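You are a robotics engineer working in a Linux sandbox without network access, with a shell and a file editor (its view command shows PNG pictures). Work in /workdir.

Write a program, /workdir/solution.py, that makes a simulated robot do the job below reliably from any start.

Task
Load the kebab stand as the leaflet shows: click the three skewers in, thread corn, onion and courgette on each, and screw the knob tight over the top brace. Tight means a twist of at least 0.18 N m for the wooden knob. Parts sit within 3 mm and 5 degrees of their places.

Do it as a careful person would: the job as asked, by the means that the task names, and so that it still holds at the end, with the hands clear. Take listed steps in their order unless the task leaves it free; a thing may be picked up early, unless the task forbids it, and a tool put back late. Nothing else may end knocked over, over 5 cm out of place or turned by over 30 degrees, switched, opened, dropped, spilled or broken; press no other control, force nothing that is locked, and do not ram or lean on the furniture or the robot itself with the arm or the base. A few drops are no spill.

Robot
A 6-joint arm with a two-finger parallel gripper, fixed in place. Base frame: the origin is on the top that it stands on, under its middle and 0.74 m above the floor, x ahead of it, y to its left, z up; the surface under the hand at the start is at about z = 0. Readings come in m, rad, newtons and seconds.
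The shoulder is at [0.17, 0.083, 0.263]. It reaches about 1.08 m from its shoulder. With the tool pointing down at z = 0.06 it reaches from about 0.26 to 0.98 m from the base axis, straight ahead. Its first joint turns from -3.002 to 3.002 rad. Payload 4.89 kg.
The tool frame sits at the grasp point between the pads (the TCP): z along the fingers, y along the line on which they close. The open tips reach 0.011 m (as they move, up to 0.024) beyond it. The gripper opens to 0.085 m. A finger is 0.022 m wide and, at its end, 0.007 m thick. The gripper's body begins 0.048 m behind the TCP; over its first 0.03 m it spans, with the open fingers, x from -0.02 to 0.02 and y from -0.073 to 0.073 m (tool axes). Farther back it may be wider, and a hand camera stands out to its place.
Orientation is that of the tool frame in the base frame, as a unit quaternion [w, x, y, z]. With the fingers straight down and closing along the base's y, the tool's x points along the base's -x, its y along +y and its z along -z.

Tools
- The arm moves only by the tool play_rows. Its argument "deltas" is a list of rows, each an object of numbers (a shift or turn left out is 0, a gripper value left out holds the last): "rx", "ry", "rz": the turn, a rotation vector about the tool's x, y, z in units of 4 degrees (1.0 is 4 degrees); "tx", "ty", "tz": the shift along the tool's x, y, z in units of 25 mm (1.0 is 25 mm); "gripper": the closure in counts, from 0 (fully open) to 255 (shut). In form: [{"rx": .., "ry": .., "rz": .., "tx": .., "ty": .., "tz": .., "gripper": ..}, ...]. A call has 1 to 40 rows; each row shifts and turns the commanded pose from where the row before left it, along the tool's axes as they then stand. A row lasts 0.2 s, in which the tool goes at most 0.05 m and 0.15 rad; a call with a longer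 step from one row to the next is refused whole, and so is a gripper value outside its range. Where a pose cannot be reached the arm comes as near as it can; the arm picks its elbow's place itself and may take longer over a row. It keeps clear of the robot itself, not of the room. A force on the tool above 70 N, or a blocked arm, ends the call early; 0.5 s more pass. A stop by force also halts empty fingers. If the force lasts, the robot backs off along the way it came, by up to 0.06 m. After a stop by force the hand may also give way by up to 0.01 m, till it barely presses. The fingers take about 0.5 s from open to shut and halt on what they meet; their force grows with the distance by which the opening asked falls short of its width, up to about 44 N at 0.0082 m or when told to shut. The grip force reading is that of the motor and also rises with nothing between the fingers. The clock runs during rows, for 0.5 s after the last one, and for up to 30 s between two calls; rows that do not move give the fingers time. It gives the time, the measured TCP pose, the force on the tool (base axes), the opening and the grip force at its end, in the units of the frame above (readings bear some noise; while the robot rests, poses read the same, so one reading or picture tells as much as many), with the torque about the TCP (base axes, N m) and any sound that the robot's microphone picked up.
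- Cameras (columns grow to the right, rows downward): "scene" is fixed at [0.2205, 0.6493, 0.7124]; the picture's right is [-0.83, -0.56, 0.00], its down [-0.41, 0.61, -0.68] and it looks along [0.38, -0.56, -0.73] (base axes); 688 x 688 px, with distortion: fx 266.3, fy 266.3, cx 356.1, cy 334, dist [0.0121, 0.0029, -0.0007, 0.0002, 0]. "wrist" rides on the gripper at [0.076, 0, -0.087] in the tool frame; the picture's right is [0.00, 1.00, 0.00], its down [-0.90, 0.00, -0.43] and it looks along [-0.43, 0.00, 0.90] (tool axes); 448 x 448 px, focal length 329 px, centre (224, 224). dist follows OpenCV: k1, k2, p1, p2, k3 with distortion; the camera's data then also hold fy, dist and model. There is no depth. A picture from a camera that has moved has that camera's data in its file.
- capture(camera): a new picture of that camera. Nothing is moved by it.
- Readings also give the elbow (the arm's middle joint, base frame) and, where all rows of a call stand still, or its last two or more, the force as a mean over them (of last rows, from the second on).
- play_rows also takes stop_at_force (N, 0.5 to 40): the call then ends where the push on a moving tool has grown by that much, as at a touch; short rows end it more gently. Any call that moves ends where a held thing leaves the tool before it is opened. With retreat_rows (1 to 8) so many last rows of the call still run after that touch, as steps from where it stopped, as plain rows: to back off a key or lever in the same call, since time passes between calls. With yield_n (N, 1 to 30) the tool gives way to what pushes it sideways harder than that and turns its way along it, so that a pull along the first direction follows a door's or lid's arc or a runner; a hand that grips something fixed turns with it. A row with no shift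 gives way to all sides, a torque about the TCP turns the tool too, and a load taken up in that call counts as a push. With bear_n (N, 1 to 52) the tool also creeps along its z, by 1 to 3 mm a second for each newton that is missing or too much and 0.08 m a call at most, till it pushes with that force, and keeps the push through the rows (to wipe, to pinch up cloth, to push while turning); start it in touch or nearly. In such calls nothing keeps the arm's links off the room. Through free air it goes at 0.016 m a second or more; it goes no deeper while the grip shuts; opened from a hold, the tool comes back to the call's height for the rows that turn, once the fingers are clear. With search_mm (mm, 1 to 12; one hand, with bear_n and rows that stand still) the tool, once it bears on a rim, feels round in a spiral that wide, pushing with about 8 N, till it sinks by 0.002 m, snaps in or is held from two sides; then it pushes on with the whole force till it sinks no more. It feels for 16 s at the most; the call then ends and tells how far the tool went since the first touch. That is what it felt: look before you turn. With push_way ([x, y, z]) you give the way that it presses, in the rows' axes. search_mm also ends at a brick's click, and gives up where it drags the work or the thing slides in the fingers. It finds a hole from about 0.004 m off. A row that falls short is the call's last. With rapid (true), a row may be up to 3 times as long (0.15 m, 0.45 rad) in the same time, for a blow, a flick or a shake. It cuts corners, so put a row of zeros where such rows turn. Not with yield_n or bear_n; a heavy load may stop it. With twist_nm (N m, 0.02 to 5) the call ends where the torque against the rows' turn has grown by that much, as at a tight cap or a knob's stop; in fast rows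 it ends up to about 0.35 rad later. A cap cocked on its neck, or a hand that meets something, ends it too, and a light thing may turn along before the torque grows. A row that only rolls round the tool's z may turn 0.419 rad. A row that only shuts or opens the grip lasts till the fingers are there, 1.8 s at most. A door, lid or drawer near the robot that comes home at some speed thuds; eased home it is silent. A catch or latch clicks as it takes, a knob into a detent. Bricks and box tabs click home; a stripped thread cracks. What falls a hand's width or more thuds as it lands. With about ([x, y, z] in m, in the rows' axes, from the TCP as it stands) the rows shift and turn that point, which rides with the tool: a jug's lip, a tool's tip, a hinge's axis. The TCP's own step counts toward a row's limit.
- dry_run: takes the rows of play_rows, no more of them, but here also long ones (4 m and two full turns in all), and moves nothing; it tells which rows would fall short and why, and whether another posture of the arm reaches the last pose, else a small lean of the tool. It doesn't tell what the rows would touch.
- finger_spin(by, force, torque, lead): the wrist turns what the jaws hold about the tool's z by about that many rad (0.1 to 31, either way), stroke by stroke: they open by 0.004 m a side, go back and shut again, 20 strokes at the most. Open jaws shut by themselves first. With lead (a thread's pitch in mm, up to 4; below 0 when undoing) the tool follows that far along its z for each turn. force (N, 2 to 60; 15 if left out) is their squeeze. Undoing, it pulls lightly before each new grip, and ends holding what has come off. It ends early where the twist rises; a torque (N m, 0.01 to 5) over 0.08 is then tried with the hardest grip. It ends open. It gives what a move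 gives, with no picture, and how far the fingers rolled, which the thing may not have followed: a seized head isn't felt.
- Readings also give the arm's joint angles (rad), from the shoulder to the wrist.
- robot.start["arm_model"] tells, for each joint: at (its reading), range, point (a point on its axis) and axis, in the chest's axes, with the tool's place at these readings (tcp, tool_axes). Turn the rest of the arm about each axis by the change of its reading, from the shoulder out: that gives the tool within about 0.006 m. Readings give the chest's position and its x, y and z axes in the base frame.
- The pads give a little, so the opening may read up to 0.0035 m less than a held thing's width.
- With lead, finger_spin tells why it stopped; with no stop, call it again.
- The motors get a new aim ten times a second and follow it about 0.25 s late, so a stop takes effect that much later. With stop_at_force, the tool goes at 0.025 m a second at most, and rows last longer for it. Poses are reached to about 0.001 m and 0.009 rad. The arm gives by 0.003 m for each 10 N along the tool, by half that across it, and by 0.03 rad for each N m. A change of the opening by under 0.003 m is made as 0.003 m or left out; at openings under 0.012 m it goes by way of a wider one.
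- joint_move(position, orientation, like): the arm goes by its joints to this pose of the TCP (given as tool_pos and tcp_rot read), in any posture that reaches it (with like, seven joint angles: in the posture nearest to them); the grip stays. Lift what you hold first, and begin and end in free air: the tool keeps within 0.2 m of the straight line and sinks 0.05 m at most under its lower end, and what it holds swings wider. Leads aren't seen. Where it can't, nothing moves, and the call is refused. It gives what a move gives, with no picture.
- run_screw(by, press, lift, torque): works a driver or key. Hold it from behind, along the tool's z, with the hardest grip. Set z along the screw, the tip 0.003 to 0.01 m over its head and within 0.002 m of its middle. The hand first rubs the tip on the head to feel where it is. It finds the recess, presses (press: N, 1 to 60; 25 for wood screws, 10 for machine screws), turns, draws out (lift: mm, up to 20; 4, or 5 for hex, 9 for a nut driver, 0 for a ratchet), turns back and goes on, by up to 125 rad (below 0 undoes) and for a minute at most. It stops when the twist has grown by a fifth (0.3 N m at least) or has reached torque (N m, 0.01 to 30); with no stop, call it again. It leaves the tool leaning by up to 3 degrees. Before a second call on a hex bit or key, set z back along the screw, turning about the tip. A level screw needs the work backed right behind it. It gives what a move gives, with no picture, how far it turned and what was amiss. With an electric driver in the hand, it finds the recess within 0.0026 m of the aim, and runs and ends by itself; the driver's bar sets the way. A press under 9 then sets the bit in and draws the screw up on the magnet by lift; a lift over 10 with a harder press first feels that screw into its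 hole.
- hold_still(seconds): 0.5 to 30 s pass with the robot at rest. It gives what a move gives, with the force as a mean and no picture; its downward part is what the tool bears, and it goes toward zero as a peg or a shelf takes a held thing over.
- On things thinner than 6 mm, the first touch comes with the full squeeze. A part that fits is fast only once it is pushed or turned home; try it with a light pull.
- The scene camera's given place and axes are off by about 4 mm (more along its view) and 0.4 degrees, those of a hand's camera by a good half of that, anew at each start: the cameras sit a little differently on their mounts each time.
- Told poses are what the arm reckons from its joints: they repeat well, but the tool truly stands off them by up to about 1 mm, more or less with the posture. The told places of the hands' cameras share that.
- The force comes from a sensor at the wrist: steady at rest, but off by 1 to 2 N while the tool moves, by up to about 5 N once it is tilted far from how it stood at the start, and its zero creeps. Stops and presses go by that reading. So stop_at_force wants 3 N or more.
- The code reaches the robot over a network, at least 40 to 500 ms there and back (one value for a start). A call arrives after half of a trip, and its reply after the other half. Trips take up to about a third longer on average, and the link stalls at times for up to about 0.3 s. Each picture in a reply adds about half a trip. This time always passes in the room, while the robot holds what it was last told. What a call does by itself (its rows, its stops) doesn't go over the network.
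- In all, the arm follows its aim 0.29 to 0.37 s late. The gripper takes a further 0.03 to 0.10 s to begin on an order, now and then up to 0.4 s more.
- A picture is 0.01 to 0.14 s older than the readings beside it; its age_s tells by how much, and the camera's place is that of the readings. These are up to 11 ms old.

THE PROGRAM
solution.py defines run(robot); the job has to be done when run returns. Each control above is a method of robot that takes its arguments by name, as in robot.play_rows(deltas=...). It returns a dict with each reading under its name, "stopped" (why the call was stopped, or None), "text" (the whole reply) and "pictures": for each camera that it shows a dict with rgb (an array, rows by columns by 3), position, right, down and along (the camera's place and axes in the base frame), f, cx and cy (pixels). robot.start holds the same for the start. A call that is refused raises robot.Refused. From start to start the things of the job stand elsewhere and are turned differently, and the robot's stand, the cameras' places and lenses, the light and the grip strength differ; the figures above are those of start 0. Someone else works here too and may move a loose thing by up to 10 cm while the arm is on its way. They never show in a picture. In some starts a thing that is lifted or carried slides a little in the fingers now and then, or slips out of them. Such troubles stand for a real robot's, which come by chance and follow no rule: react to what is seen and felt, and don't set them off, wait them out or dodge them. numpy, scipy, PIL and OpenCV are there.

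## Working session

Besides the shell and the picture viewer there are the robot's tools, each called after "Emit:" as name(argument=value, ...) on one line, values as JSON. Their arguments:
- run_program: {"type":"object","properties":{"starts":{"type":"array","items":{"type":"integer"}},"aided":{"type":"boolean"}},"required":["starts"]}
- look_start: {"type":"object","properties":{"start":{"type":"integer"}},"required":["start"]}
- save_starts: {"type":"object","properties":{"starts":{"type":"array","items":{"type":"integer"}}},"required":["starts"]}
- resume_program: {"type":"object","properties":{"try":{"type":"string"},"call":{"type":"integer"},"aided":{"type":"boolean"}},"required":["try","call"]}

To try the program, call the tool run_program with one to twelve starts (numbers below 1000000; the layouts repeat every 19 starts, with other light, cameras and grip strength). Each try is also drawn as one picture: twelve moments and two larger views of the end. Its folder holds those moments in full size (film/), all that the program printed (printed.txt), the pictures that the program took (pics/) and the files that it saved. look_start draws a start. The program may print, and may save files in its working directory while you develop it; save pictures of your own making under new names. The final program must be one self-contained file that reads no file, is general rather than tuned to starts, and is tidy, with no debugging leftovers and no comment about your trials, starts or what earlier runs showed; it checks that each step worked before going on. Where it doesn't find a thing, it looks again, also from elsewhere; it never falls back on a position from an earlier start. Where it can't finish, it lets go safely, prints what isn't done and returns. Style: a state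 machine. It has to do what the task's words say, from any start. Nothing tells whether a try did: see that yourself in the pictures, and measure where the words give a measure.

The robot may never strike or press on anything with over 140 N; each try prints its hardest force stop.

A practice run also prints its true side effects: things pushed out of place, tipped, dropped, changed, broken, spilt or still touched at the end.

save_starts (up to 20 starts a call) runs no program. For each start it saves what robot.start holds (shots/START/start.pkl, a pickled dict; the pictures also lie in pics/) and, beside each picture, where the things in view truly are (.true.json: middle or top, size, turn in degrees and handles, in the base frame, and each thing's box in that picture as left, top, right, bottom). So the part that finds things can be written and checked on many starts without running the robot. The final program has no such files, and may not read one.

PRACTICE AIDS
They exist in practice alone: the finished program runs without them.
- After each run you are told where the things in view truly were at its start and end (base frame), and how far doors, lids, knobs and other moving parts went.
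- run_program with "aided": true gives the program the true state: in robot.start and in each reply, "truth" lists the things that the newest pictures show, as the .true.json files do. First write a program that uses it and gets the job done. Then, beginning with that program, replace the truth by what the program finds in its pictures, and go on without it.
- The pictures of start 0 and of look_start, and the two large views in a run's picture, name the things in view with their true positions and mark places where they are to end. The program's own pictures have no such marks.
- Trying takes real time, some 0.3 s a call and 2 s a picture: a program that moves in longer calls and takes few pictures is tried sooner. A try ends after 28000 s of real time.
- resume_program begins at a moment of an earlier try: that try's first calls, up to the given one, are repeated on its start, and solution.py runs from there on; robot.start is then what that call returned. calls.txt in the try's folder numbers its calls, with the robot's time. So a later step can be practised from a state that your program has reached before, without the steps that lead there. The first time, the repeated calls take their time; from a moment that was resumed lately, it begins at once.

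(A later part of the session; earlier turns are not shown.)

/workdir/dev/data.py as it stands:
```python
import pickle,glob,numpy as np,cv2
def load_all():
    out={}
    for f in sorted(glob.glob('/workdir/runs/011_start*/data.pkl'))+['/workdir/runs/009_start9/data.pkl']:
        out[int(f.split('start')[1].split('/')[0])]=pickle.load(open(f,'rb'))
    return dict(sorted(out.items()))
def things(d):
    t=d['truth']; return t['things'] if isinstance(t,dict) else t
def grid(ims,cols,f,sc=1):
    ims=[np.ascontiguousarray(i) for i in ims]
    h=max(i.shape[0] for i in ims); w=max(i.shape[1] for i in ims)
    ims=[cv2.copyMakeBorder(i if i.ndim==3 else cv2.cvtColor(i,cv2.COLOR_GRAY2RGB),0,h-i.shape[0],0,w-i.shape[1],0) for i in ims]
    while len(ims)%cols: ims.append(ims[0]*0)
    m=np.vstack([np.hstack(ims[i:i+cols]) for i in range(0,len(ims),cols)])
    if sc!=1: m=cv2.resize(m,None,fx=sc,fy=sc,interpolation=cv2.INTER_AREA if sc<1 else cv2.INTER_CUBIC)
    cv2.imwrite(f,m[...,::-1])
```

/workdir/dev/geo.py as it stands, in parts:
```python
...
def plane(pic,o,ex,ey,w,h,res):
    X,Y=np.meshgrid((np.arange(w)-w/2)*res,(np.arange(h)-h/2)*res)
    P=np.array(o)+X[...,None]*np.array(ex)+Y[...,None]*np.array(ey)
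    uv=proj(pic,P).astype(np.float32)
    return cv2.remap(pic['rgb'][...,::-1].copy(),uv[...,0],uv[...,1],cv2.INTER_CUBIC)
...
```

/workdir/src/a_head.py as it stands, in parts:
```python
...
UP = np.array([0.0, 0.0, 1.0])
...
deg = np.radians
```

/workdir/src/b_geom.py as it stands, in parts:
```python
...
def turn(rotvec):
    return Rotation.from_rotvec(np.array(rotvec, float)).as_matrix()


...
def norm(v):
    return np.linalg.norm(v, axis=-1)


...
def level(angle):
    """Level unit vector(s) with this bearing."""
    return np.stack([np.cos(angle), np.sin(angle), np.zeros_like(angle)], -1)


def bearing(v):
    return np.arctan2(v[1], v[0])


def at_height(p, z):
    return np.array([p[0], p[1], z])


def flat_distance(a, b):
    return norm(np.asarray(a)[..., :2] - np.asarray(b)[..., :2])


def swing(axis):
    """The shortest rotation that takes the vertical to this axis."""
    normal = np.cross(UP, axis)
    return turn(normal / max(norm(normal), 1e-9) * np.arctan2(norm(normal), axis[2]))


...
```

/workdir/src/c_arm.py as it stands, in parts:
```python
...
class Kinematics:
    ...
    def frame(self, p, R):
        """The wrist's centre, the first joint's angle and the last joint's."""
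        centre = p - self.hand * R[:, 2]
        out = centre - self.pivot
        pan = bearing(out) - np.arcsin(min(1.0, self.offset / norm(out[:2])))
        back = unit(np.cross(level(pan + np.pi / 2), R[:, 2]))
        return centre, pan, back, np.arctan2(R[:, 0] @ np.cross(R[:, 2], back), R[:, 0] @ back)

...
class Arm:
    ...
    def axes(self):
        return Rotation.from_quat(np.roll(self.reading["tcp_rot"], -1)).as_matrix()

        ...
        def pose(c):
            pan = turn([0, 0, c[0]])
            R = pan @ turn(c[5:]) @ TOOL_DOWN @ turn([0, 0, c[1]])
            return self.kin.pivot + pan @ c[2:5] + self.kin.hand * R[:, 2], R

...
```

View /workdir/dev/v.png

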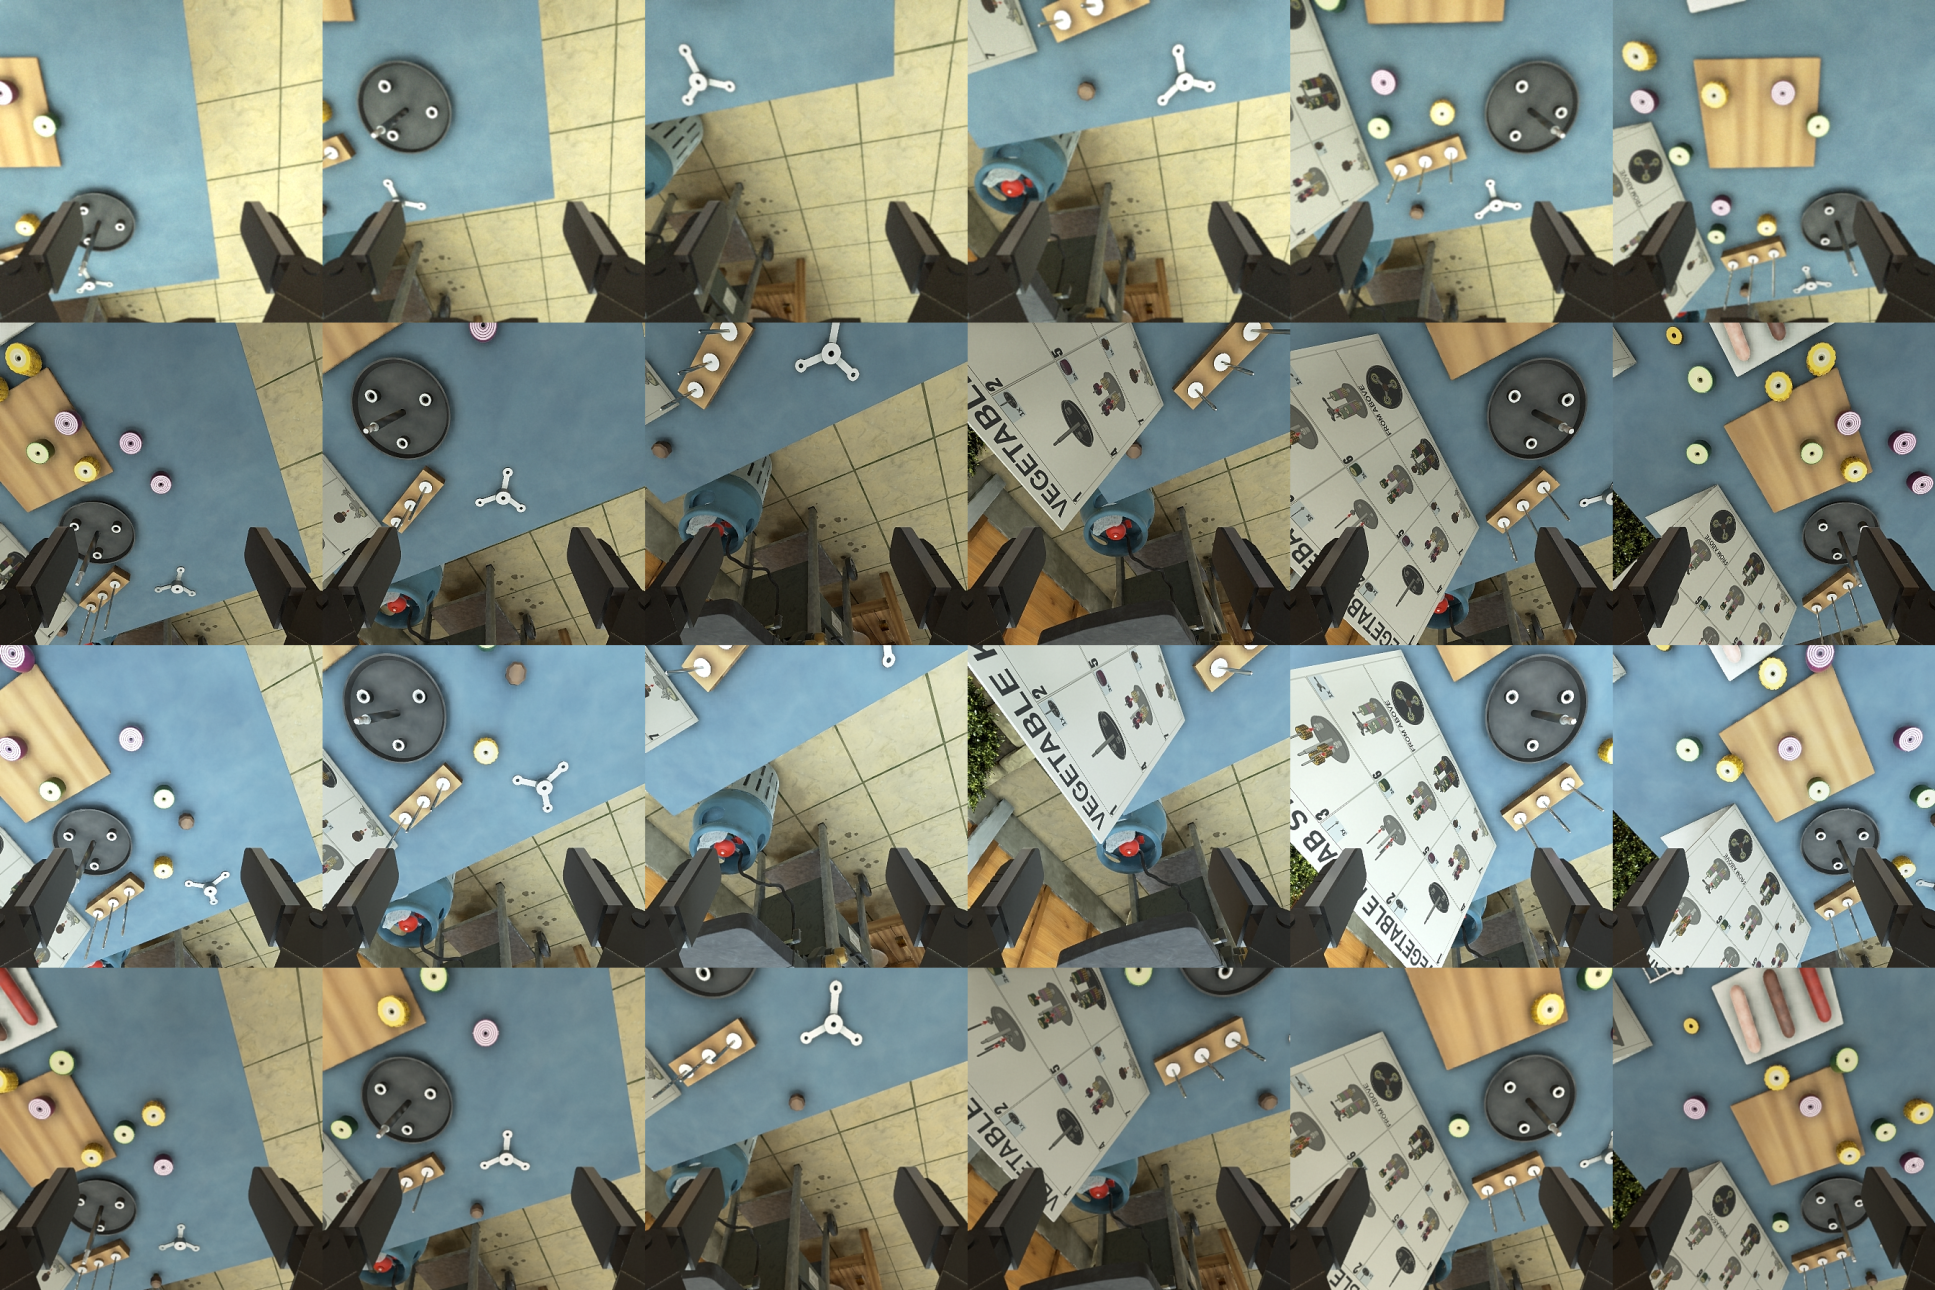

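```bash
cd /workdir && cat > src/d_view.py <<'E'

# ---------------------------------------------------------------- pictures

CAMERA_AT = np.array([0.076, 0.0, -0.087])     # in the tool frame


def tip_reach(gap):
    """How far the finger tips stand beyond the TCP at this opening."""
    return np.sqrt(0.057 ** 2 - (gap / 2 - 0.006) ** 2) - 0.0328


def finger_boxes(gap):
    """Both fingers as (low corner, high corner) boxes in the tool frame."""
    half, tip = gap / 2, tip_reach(gap)
    left = [((-0.011, half, tip - 0.018), (0.011, half + 0.008, tip)),
            ((-0.012, half, tip - 0.040), (0.012, half + 0.018, tip - 0.018)),
            ((-0.020, half, tip - 0.070), (0.020, 0.050 + 0.27 * gap, tip - 0.040))]
    return left + [((a[0], -b[1], a[2]), (b[0], -a[1], b[2])) for a, b in left]


def corners(box):
    return np.array(list(itertools.product(*zip(*box))))


class View:
    """A picture with its camera. `mount` corrects the camera's stated place and axes."""

    def __init__(self, picture, mount=np.zeros(6)):
        self.picture = picture
        self.rgb = np.asarray(picture["rgb"], np.float32)
        self.stated = np.array([picture[k] for k in ("right", "down", "along")], float).T
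        self.mount(mount)
        self.clear = np.ones(self.rgb.shape[:2], np.float32)
        self.balance()

    def mount(self, correction):
        self.origin = np.array(self.picture["position"], float) + self.stated @ correction[:3]
        self.axes = self.stated @ turn(correction[3:])

    def balance(self):
        """Scale the colours so that the blue table looks the same in any light."""
        smooth = cv2.GaussianBlur(self.rgb, (0, 0), 1.5)
        r, g, b = np.moveaxis(smooth, -1, 0)
        bluish = (b > 1.25 * r) & (g > 1.12 * r) & (b > 50)
        table = np.median(smooth[bluish], 0) if bluish.mean() > 0.01 else np.array([85, 120, 145.])
        cast = (np.array([0.72, 1.0, 1.2]) * table[1] / table) ** 0.6
        self.colour = (self.rgb * cast / table[1]).astype(np.float32)
        self.white = 255 / table[1]

    def hide(self, points):
        """Leave out of account what the convex hull of these points covers."""
        depth = (points - self.origin) @ self.axes[:, 2]
        outline = cv2.convexHull(np.round(self.pixels(points[depth > 0.01])).astype(np.int32))
        cv2.fillConvexPoly(self.clear, outline, 0.0)
        cv2.polylines(self.clear, [outline], True, 0.0, 9)

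    def pixels(self, points):
        x, y, z = np.moveaxis((points - self.origin) @ self.axes, -1, 0)
        behind = z < 1e-3
        x, y = (np.where(behind, 3.0, np.clip(v / np.maximum(z, 1e-3), -3, 3)) for v in (x, y))
        k1, k2, p1, p2, k3 = self.picture.get("dist", np.zeros(5))
        s = np.minimum(x * x + y * y, 4.0)
        radial = 1 + s * (k1 + s * (k2 + s * k3))
        u = x * radial + 2 * p1 * x * y + p2 * (s + 2 * x * x)
        v = y * radial + p1 * (s + 2 * y * y) + 2 * p2 * x * y
        f = self.picture["f"]
        return np.stack([self.picture["cx"] - 0.5 + f * u,
                         self.picture["cy"] - 0.5 + self.picture.get("fy", f) * v], -1)

    def sample(self, points):
        """Colours at a 2-D array of points in space, and whether each is in plain sight."""
        uv = self.pixels(points).astype(np.float32)
        colour = cv2.remap(self.colour, uv, None, cv2.INTER_CUBIC, borderMode=cv2.BORDER_REPLICATE)
        return np.maximum(colour, 0.01), cv2.remap(self.clear, uv, None, cv2.INTER_LINEAR) > 0.99

    def slide(self, points, anchor, normal=UP):
        """Move points along their lines of sight onto a plane."""
        rays = points - self.origin
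        return self.origin + rays * (((anchor - self.origin) @ normal) / (rays @ normal))[..., None]

    def footprint(self, z):
        """A point in the middle of what the picture shows at this height."""
        return self.slide(self.origin + self.axes @ [0, -0.1, 1], z * UP)


class Chart:
    """A square, level grid of points, for pictures redrawn as if seen from straight above."""

    def __init__(self, centre, half, cell):
        self.cell = cell
        ticks = np.arange(-round(half / cell), round(half / cell) + 1) * cell
        x, y = np.meshgrid(ticks, ticks, indexing="ij")
        self.points = np.asarray(centre, float) + np.stack([x, y, 0 * x], -1)

    def ring_mean(self, image, inner, outer):
        n = int(np.ceil(outer / self.cell))
        r = np.hypot(*np.mgrid[-n:n + 1, -n:n + 1]) * self.cell
        kernel = np.clip(np.minimum(outer - r, r - inner if inner else 1) / self.cell + 0.5, 0, 1)
        return cv2.filter2D(image.astype(np.float32), -1, kernel / kernel.sum())

    def peaks(self, score, floor, spacing, most=12):
        top = score == ndimage.maximum_filter(score, size=2 * int(spacing / self.cell) + 1)
        found = np.argwhere(top & (score > floor))
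        return [self.points[i, j] for i, j in sorted(found, key=lambda ij: -score[tuple(ij)])[:most]]


def rings(centre, radii, count=48, axis=UP):
    """Points on concentric circles: an array of radii by bearings by 3."""
    spokes = level(np.arange(count) * 2 * np.pi / count) @ swing(axis).T
    return centre + np.asarray(radii)[:, None, None] * spokes


def light(colour):
    return colour.mean(-1)


def blueness(colour):
    return (colour[..., 2] - colour[..., 0]) / (colour[..., 2] + colour[..., 0])

E
cat > dev/lib.py <<'E'
import sys,glob; sys.path.insert(0,'/workdir/dev')
from data import *
exec(''.join(open(f).read() for f in sorted(glob.glob('/workdir/src/[a-z]_*.py'))))
np.set_printoptions(precision=4,suppress=True,linewidth=200)
def mkview(d,mount=np.zeros(6)):
    v=View(d['pic'],mount)
    for b in finger_boxes(d['gap']): v.hide(d['p']+corners(b)@d['R'].T)
    return v
def show(v,c,half,cell,mark=None):
    ch=Chart(c,half,cell); col,ok=v.sample(ch.points); im=np.clip(col*115*(0.6+0.4*ok[...,None]),0,255).astype(np.uint8)
    return im
E
cat > dev/t1.py <<'E'
exec(open('/workdir/dev/lib.py').read())
A=load_all(); ims=[]
for s,D in A.items():
    tb=[]
    for d in D[:6]:
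        v=View(d['pic']); sm=v.rgb; r,g,b=np.moveaxis(sm,-1,0); m=(b>1.25*r)&(g>1.12*r)&(b>50); tb.append(np.median(sm[m],0))
    tb=np.array(tb); print(s,tb[:,1].min(),tb[:,1].max(),(tb/tb[:,1:2]).mean(0).round(2),end=' | ')
    for name in ('corn wheel','onion slice','courgette slice','wooden knob','top brace','steel skewer'):
        L=[d for d in D if d['tag']==name]; d=L[0]; v=mkview(d)
        ts=[t for t in things(d) if t['name']==name]; f=v.footprint(0.03)
        t=min(ts,key=lambda t:flat_distance(t['centre'],d['p']+0.065*level(bearing(d['p'])-np.pi/2)))
        z={'steel skewer':0.032,'top brace':0.018}.get(name,t['centre'][2]+t['size'][2]/2)
        ims.append(show(v,at_height(t['centre'],z),0.033,0.0004))
    d=D[7]; t=[t for t in things(d) if t['name']=='kebab stand'][0]; ims.append(show(mkview(d),at_height(t['centre'],0.025),0.11,0.11/82))
grid([ims[j*7+i] for i in range(7) for j in range(len(A))],len(A),'/workdir/dev/v.png')
E
python3 dev/t1.py
```

```text
0 143.0 156.0 [0.8  1.   1.06] | 2 137.0 142.0 [0.76 1.   1.16] | 4 151.0 181.0 [0.78 1.   1.05] | 5 147.0 181.0 [0.79 1.   1.08] | 6 122.0 135.0 [0.78 1.   1.1 ] | 8 127.0 155.0 [0.75 1.   1.17] | 9 117.0 138.0 [0.81 1.   1.05] | 12 116.0 126.0 [0.79 1.   1.08] | 14 134.0 159.0 [0.77 1.   1.18] | 15 163.0 176.0 [0.76 1.   1.13] | 17 117.0 143.0 [0.8  1.   1.07] | 
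```

View /workdir/dev/v.png

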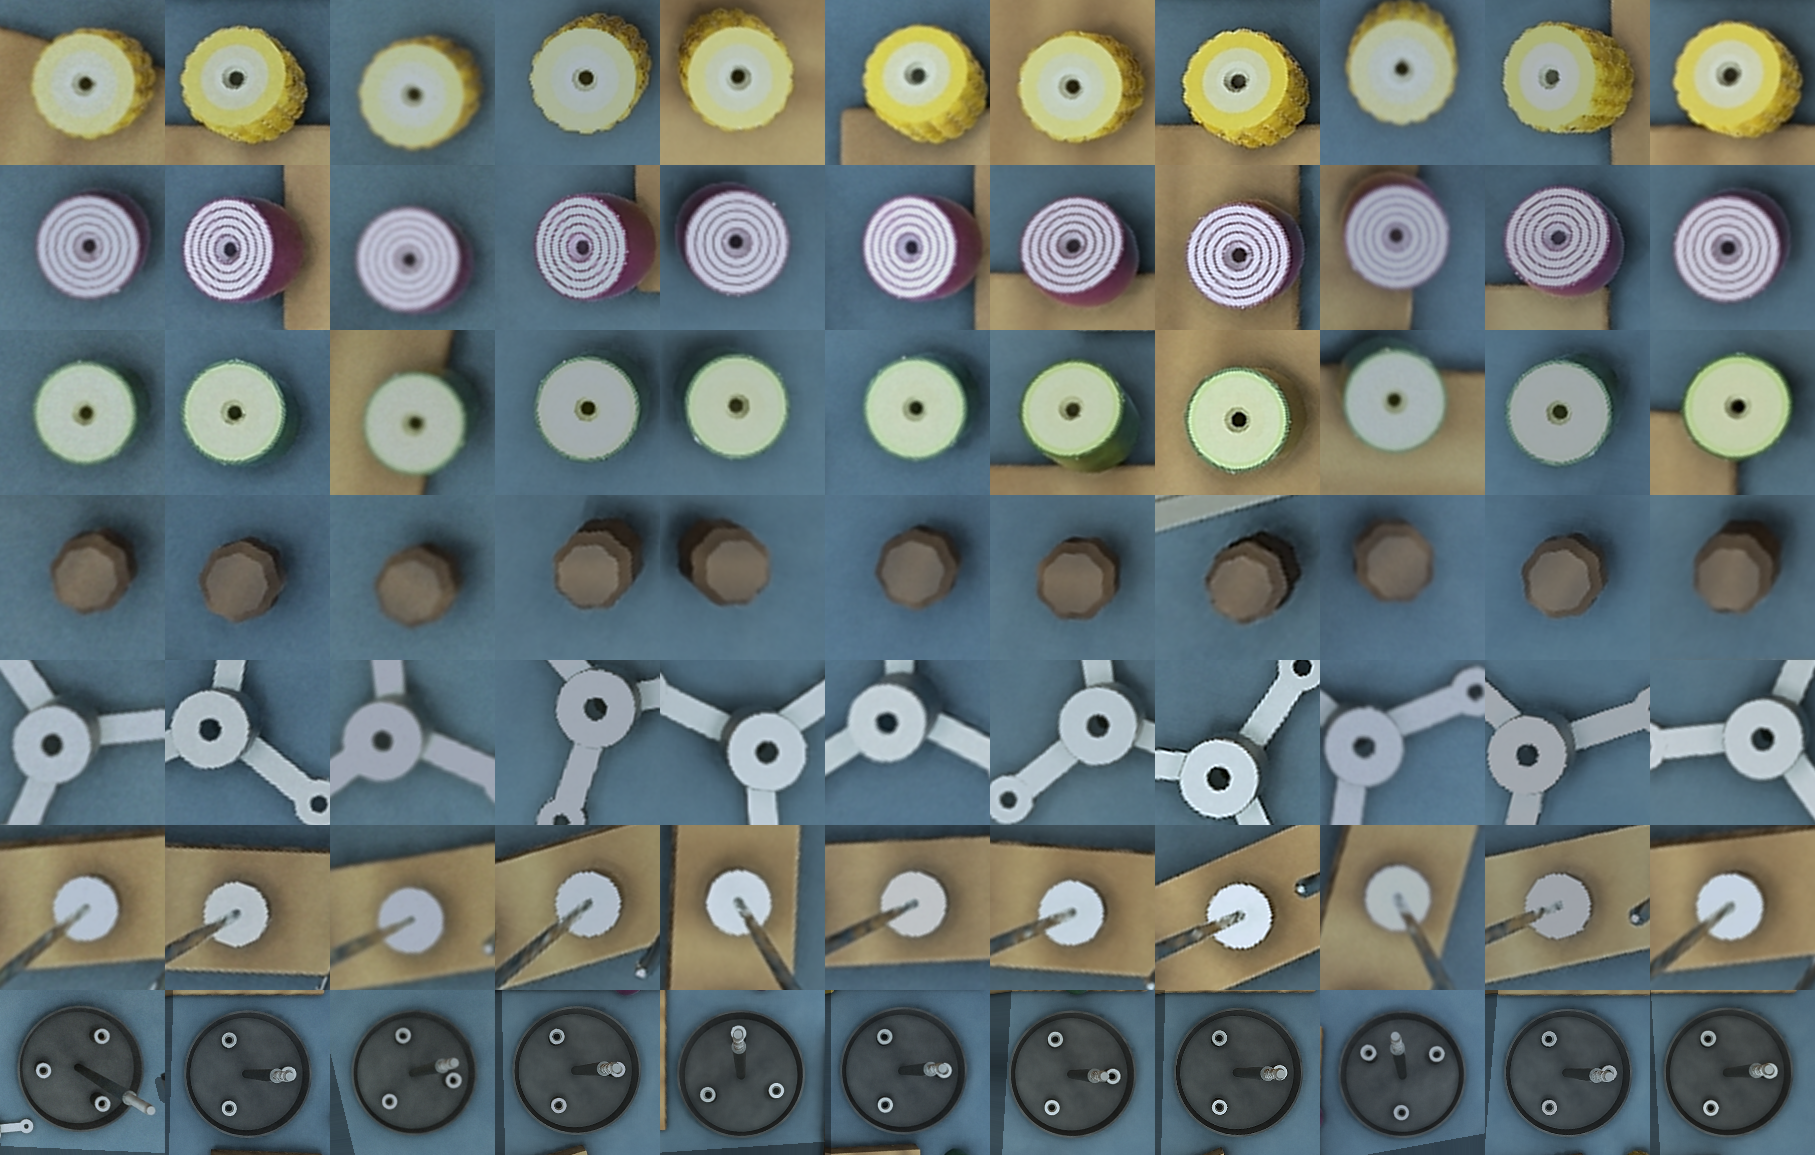

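```bash
cd /workdir && python3 - <<'E'
s=open('src/d_view.py').read()
s=s.replace("bluish = (b > 1.25 * r) & (g > 1.12 * r) & (b > 50)","bluish = (b > 1.17 * r) & (g > 1.12 * r) & (b > 0.93 * g) & (g > 0.6 * np.median(g))")
s=s.replace("np.array([85, 120, 145.])","110 * TABLE_BLUE").replace("""        cast = (np.array([0.72, 1.0, 1.2]) * table[1] / table) ** 0.6
        self.colour = (self.rgb * cast / table[1]).astype(np.float32)
        self.white = 255 / table[1]
""","""        self.colour = (self.rgb * TABLE_BLUE / table).astype(np.float32)
""").replace("# in the tool frame\n","# in the tool frame\nTABLE_BLUE = np.array([0.78, 1.0, 1.11])\n")
open('src/d_view.py','w').write(s)
E
cat > src/e_fit.py <<'E'

# ---------------------------------------------------------------- measuring round edges

@dataclass
class Pose:
    """Where a thing is; its z axis is the axis of the round part."""
    origin: np.ndarray
    axes: np.ndarray = field(default_factory=lambda: np.eye(3))

    @property
    def axis(self):
        return self.axes[:, 2]

    @property
    def yaw(self):
        return bearing(self.axes[:, 0])

    @property
    def tilt(self):
        return np.arccos(np.clip(self.axis[2], -1, 1))

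    def point(self, local):
        return self.origin + np.asarray(local, float) @ self.axes.T

    def changed(self, by):
        """Shifted and turned along its own axes."""
        return Pose(self.point(by[:3]), self.axes @ turn(by[3:]))

    def seen_from(self, p, R):
        return Pose(R.T @ (self.origin - p), R.T @ self.axes)

    def carried_by(self, p, R):
        return Pose(p + R @ self.origin, R @ self.axes)


def green(colour):
    return colour[..., 1]


def darkness(colour):
    return -light(colour)


def not_blue(colour):
    return -2 * blueness(colour)


@dataclass
class Circle:
    """A round edge of a thing, across which `signal` falls on the way out."""
    centre: tuple
    radius: float
    signal: object = green
    oval: float = 0.0        # how far it may be out of round
    depth: float = 0.0       # for an outline: the height of the cylinder below it
    band: float = 0.002      # how wide the surfaces on its two sides are


@dataclass
class Fit:
    pose: Pose
    support: np.ndarray      # for each circle, the share of its edge that was found in place
    error: float
    radii: np.ndarray
    mount: np.ndarray


SPOKES = 64


def edge_points(view, pose, circle, reach):
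    """Points on the lines of sight to a circle's edge, searched within `reach` of its guess."""
    step = 0.0002
    centre = pose.point(np.array(circle.centre) - circle.depth / 2 * UP)
    pixel = norm(centre - view.origin) / view.picture["f"]
    span = int(max(circle.band, 1.5 * pixel) / step)
    n = int(reach / step) + span
    points = rings(centre, circle.radius + np.arange(-n, n + 1) * step, SPOKES, pose.axis)
    colour, clear = view.sample(points)
    signal = circle.signal(colour)
    broad = ndimage.correlate1d(signal, np.r_[np.ones(span), 0, -np.ones(span)] / span, axis=0)
    sharp = -ndimage.gaussian_filter1d(signal, 0.6 * pixel / step, axis=0, order=1)
    coarse = span + np.argmax(broad[span:-span], 0)
    near = abs(np.arange(len(signal))[:, None] - coarse) <= max(0.0008, pixel) / step
    best = np.clip(np.argmax(np.where(near, sharp, -9), 0), 1, len(signal) - 2)
    spoke = np.arange(SPOKES)
    a, b, c = (sharp[best + k, spoke] for k in (-1, 0, 1))
    good = ((b >= a) & (b >= c) & (broad[coarse, spoke] > 0.1)
            & ndimage.minimum_filter1d(clear, 2 * span, axis=0)[best, spoke])
    between = (a - c) / np.minimum(2 * (a - 2 * b + c), -1e-9)
    found = points[best, spoke] + between[:, None] * (points[1] - points[0])
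    return found[good], clear[n].sum()


def edge_offsets(view, pose, circle, points, shape):
    """How far outside a circle these lines of sight pass."""
    def in_plane(drop):
        centre = pose.point(np.array(circle.centre) - drop * UP)
        return ((view.slide(points, centre, pose.axis) - centre) @ pose.axes)[:, :2]

    out = in_plane(0.0)
    if circle.depth:
        down = in_plane(circle.depth) - out
        out = out + down * np.clip(-(out * down).sum(1) / (down * down).sum(1), 0, 1)[:, None]
    twice = 2 * np.arctan2(out[:, 1], out[:, 0])
    return norm(out) - circle.radius - shape @ [np.ones_like(twice), np.cos(twice), np.sin(twice)]


def fit_circles(views, pose, circles, give, reaches=(0.003, 0.0015), mount=None):
    """Fit a thing's pose to its round edges. `give` tells how far each of the six coordinates
    may be off (0: it is known). With `mount`, the camera's mounting is fitted as well."""
    pairs = list(itertools.product(views, enumerate(circles)))
    scale = np.r_[give, np.repeat([0.003, deg(0.3)], 3) * (mount is not None),
                  np.ravel([(0.0006, c.oval, c.oval) for c in circles])]
    free = scale > 0
    values = np.zeros(len(scale))
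    values[6:12] = 0 if mount is None else mount

    def offsets(x):
        values[free] = x * scale[free]
        if mount is not None:
            for view in views:
                view.mount(values[6:12])
        shapes, moved = values[12:].reshape(-1, 3), pose.changed(values[:6])
        return [edge_offsets(view, moved, circle, points, shapes[k])
                for (view, (k, circle)), (points, _) in zip(pairs, edges)]

    for reach in reaches:
        now = pose.changed(values[:6])
        edges = [edge_points(view, now, circle, reach) for view, (_, circle) in pairs]
        x = least_squares(lambda x: np.concatenate([*offsets(x), 0.0002 * x]) / 0.0003,
                          values[free] / scale[free], loss="cauchy", xtol=1e-5, ftol=1e-5,
                          x_scale="jac").x
        rest = offsets(x)
    hits, seen = np.zeros((2, len(circles)))
    for (_, (k, circle)), (_, visible), off in zip(pairs, edges, rest):
        hits[k] += (abs(off) < 0.0008 + circle.oval / 2).sum()
        seen[k] += max(visible, SPOKES / 2)
    rest = np.concatenate(rest)
    return Fit(pose.changed(values[:6]), hits / seen, np.median(abs(rest)) if len(rest) else 1.0,
               values[12::3] + [c.radius for c in circles], values[6:12].copy())

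E
cat > dev/t2.py <<'E'
exec(open('/workdir/dev/lib.py').read())
import time
A=load_all(); M={}
def stand_circles(R=0.0535,zs=0.0255,zr=0.02,rr=0.088):
    return [Circle(tuple(R*level(k*2*np.pi/3)+zs*UP),0.009) for k in range(3)]+[Circle((0,0,zr),rr,darkness)]
for s,D in A.items():
    if s==0: continue
    ds=[d for d in D if d['tag']=='stand']+[D[1]]; t=[t for t in things(ds[0]) if t['name']=='kebab stand'][0]
    vs=[mkview(d) for d in ds]
    p=Pose(at_height(t['centre'],0),turn([0,0,deg(t['yaw']-90)])); t0=time.time()
    f=fit_circles(vs,p,stand_circles(),[.01,.01,0,0,0,.1],(0.005,0.003,0.0015),np.zeros(6))
    M[s]=f.mount
    # free individual circles
    out=[]
    for c in stand_circles():
        g=fit_circles(vs[:3],Pose(f.pose.point(c.centre)),[Circle((0,0,0),c.radius,c.signal)],[.005,.005,.005,0,0,0],(0.0015,0.001))
        out.append([flat_distance(g.pose.origin,f.pose.origin),g.pose.origin[2],g.radii[0]])
    out=np.array(out)*1e3
    print(s,((f.pose.origin-t['centre'])[:2]*1e3).round(1),f.support.round(2),round(f.error*1e3,3),(f.mount[:3]*1e3).round(1),np.degrees(f.mount[3:]).round(2),out[:3].mean(0).round(2),out[3].round(2),round(time.time()-t0,1))
pickle.dump(M,open('/workdir/dev/mounts.pkl','wb'))
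E
python3 dev/t2.py
```

```text
2 [ 2.7 -5.1] [0.41 0.45 0.43 0.02] 0.611 [-0. -0.  0.] [ 0. -0. -0.] [52.79 28.13  9.96] [ 3.54 21.05 87.7 ] 0.6
4 [4.5 1.1] [0.27 0.41 0.35 0.11] 0.669 [-0.  0.  0.] [ 0. -0.  0.] [49.27 41.51  9.74] [ 1.49 17.27 88.41] 0.6
5 [-0.9  4.3] [0.55 0.51 0.5  0.17] 0.439 [-0. -0. -0.] [-0.  0. -0.] [54.61 22.55  9.96] [ 1.54 11.95 88.56] 0.4
6 [-1.7 -1.6] [0.64 0.6  0.55 0.11] 0.506 [-0. -0. -0.] [-0. -0.  0.] [53.99 20.89  9.78] [ 1.23 16.69 88.29] 0.4
8 [-2.2  3. ] [0.4  0.38 0.41 0.07] 0.535 [ 0. -0. -0.] [-0. -0.  0.] [52.42 31.54  9.94] [ 1.25 15.26 89.13] 0.5
9 [2.  0.4] [0.57 0.59 0.66 0.11] 0.485 [ 0. -0.  0.] [-0.  0.  0.] [52.4  29.98  9.83] [ 0.27 14.26 87.73] 0.4
12 [3.5 0.8] [0.57 0.56 0.48 0.19] 0.411 [-0.  0.  0.] [-0. -0.  0.] [52.24 34.61  9.6 ] [ 0.57 20.76 87.83] 0.4
14 [-3.7 -2.4] [0.45 0.44 0.54 0.1 ] 0.424 [-0. -0.  0.] [-0. -0.  0.] [55.59 12.74 10.42] [ 1.4   5.01 89.19] 0.3
15 [-0.4 -4.2] [0.43 0.5  0.37 0.11] 0.523 [-0. -0.  0.] [-0.  0.  0.] [53.43 25.68 10.18] [ 1.56 22.89 87.43] 0.3
17 [ 1.3 -2.7] [0.48 0.48 0.5  0.39] 0.551 [0. 0. 0.] [-0. -0. -0.] [54.86 21.3   9.76] [ 0.3  17.91 87.58] 0.5
```

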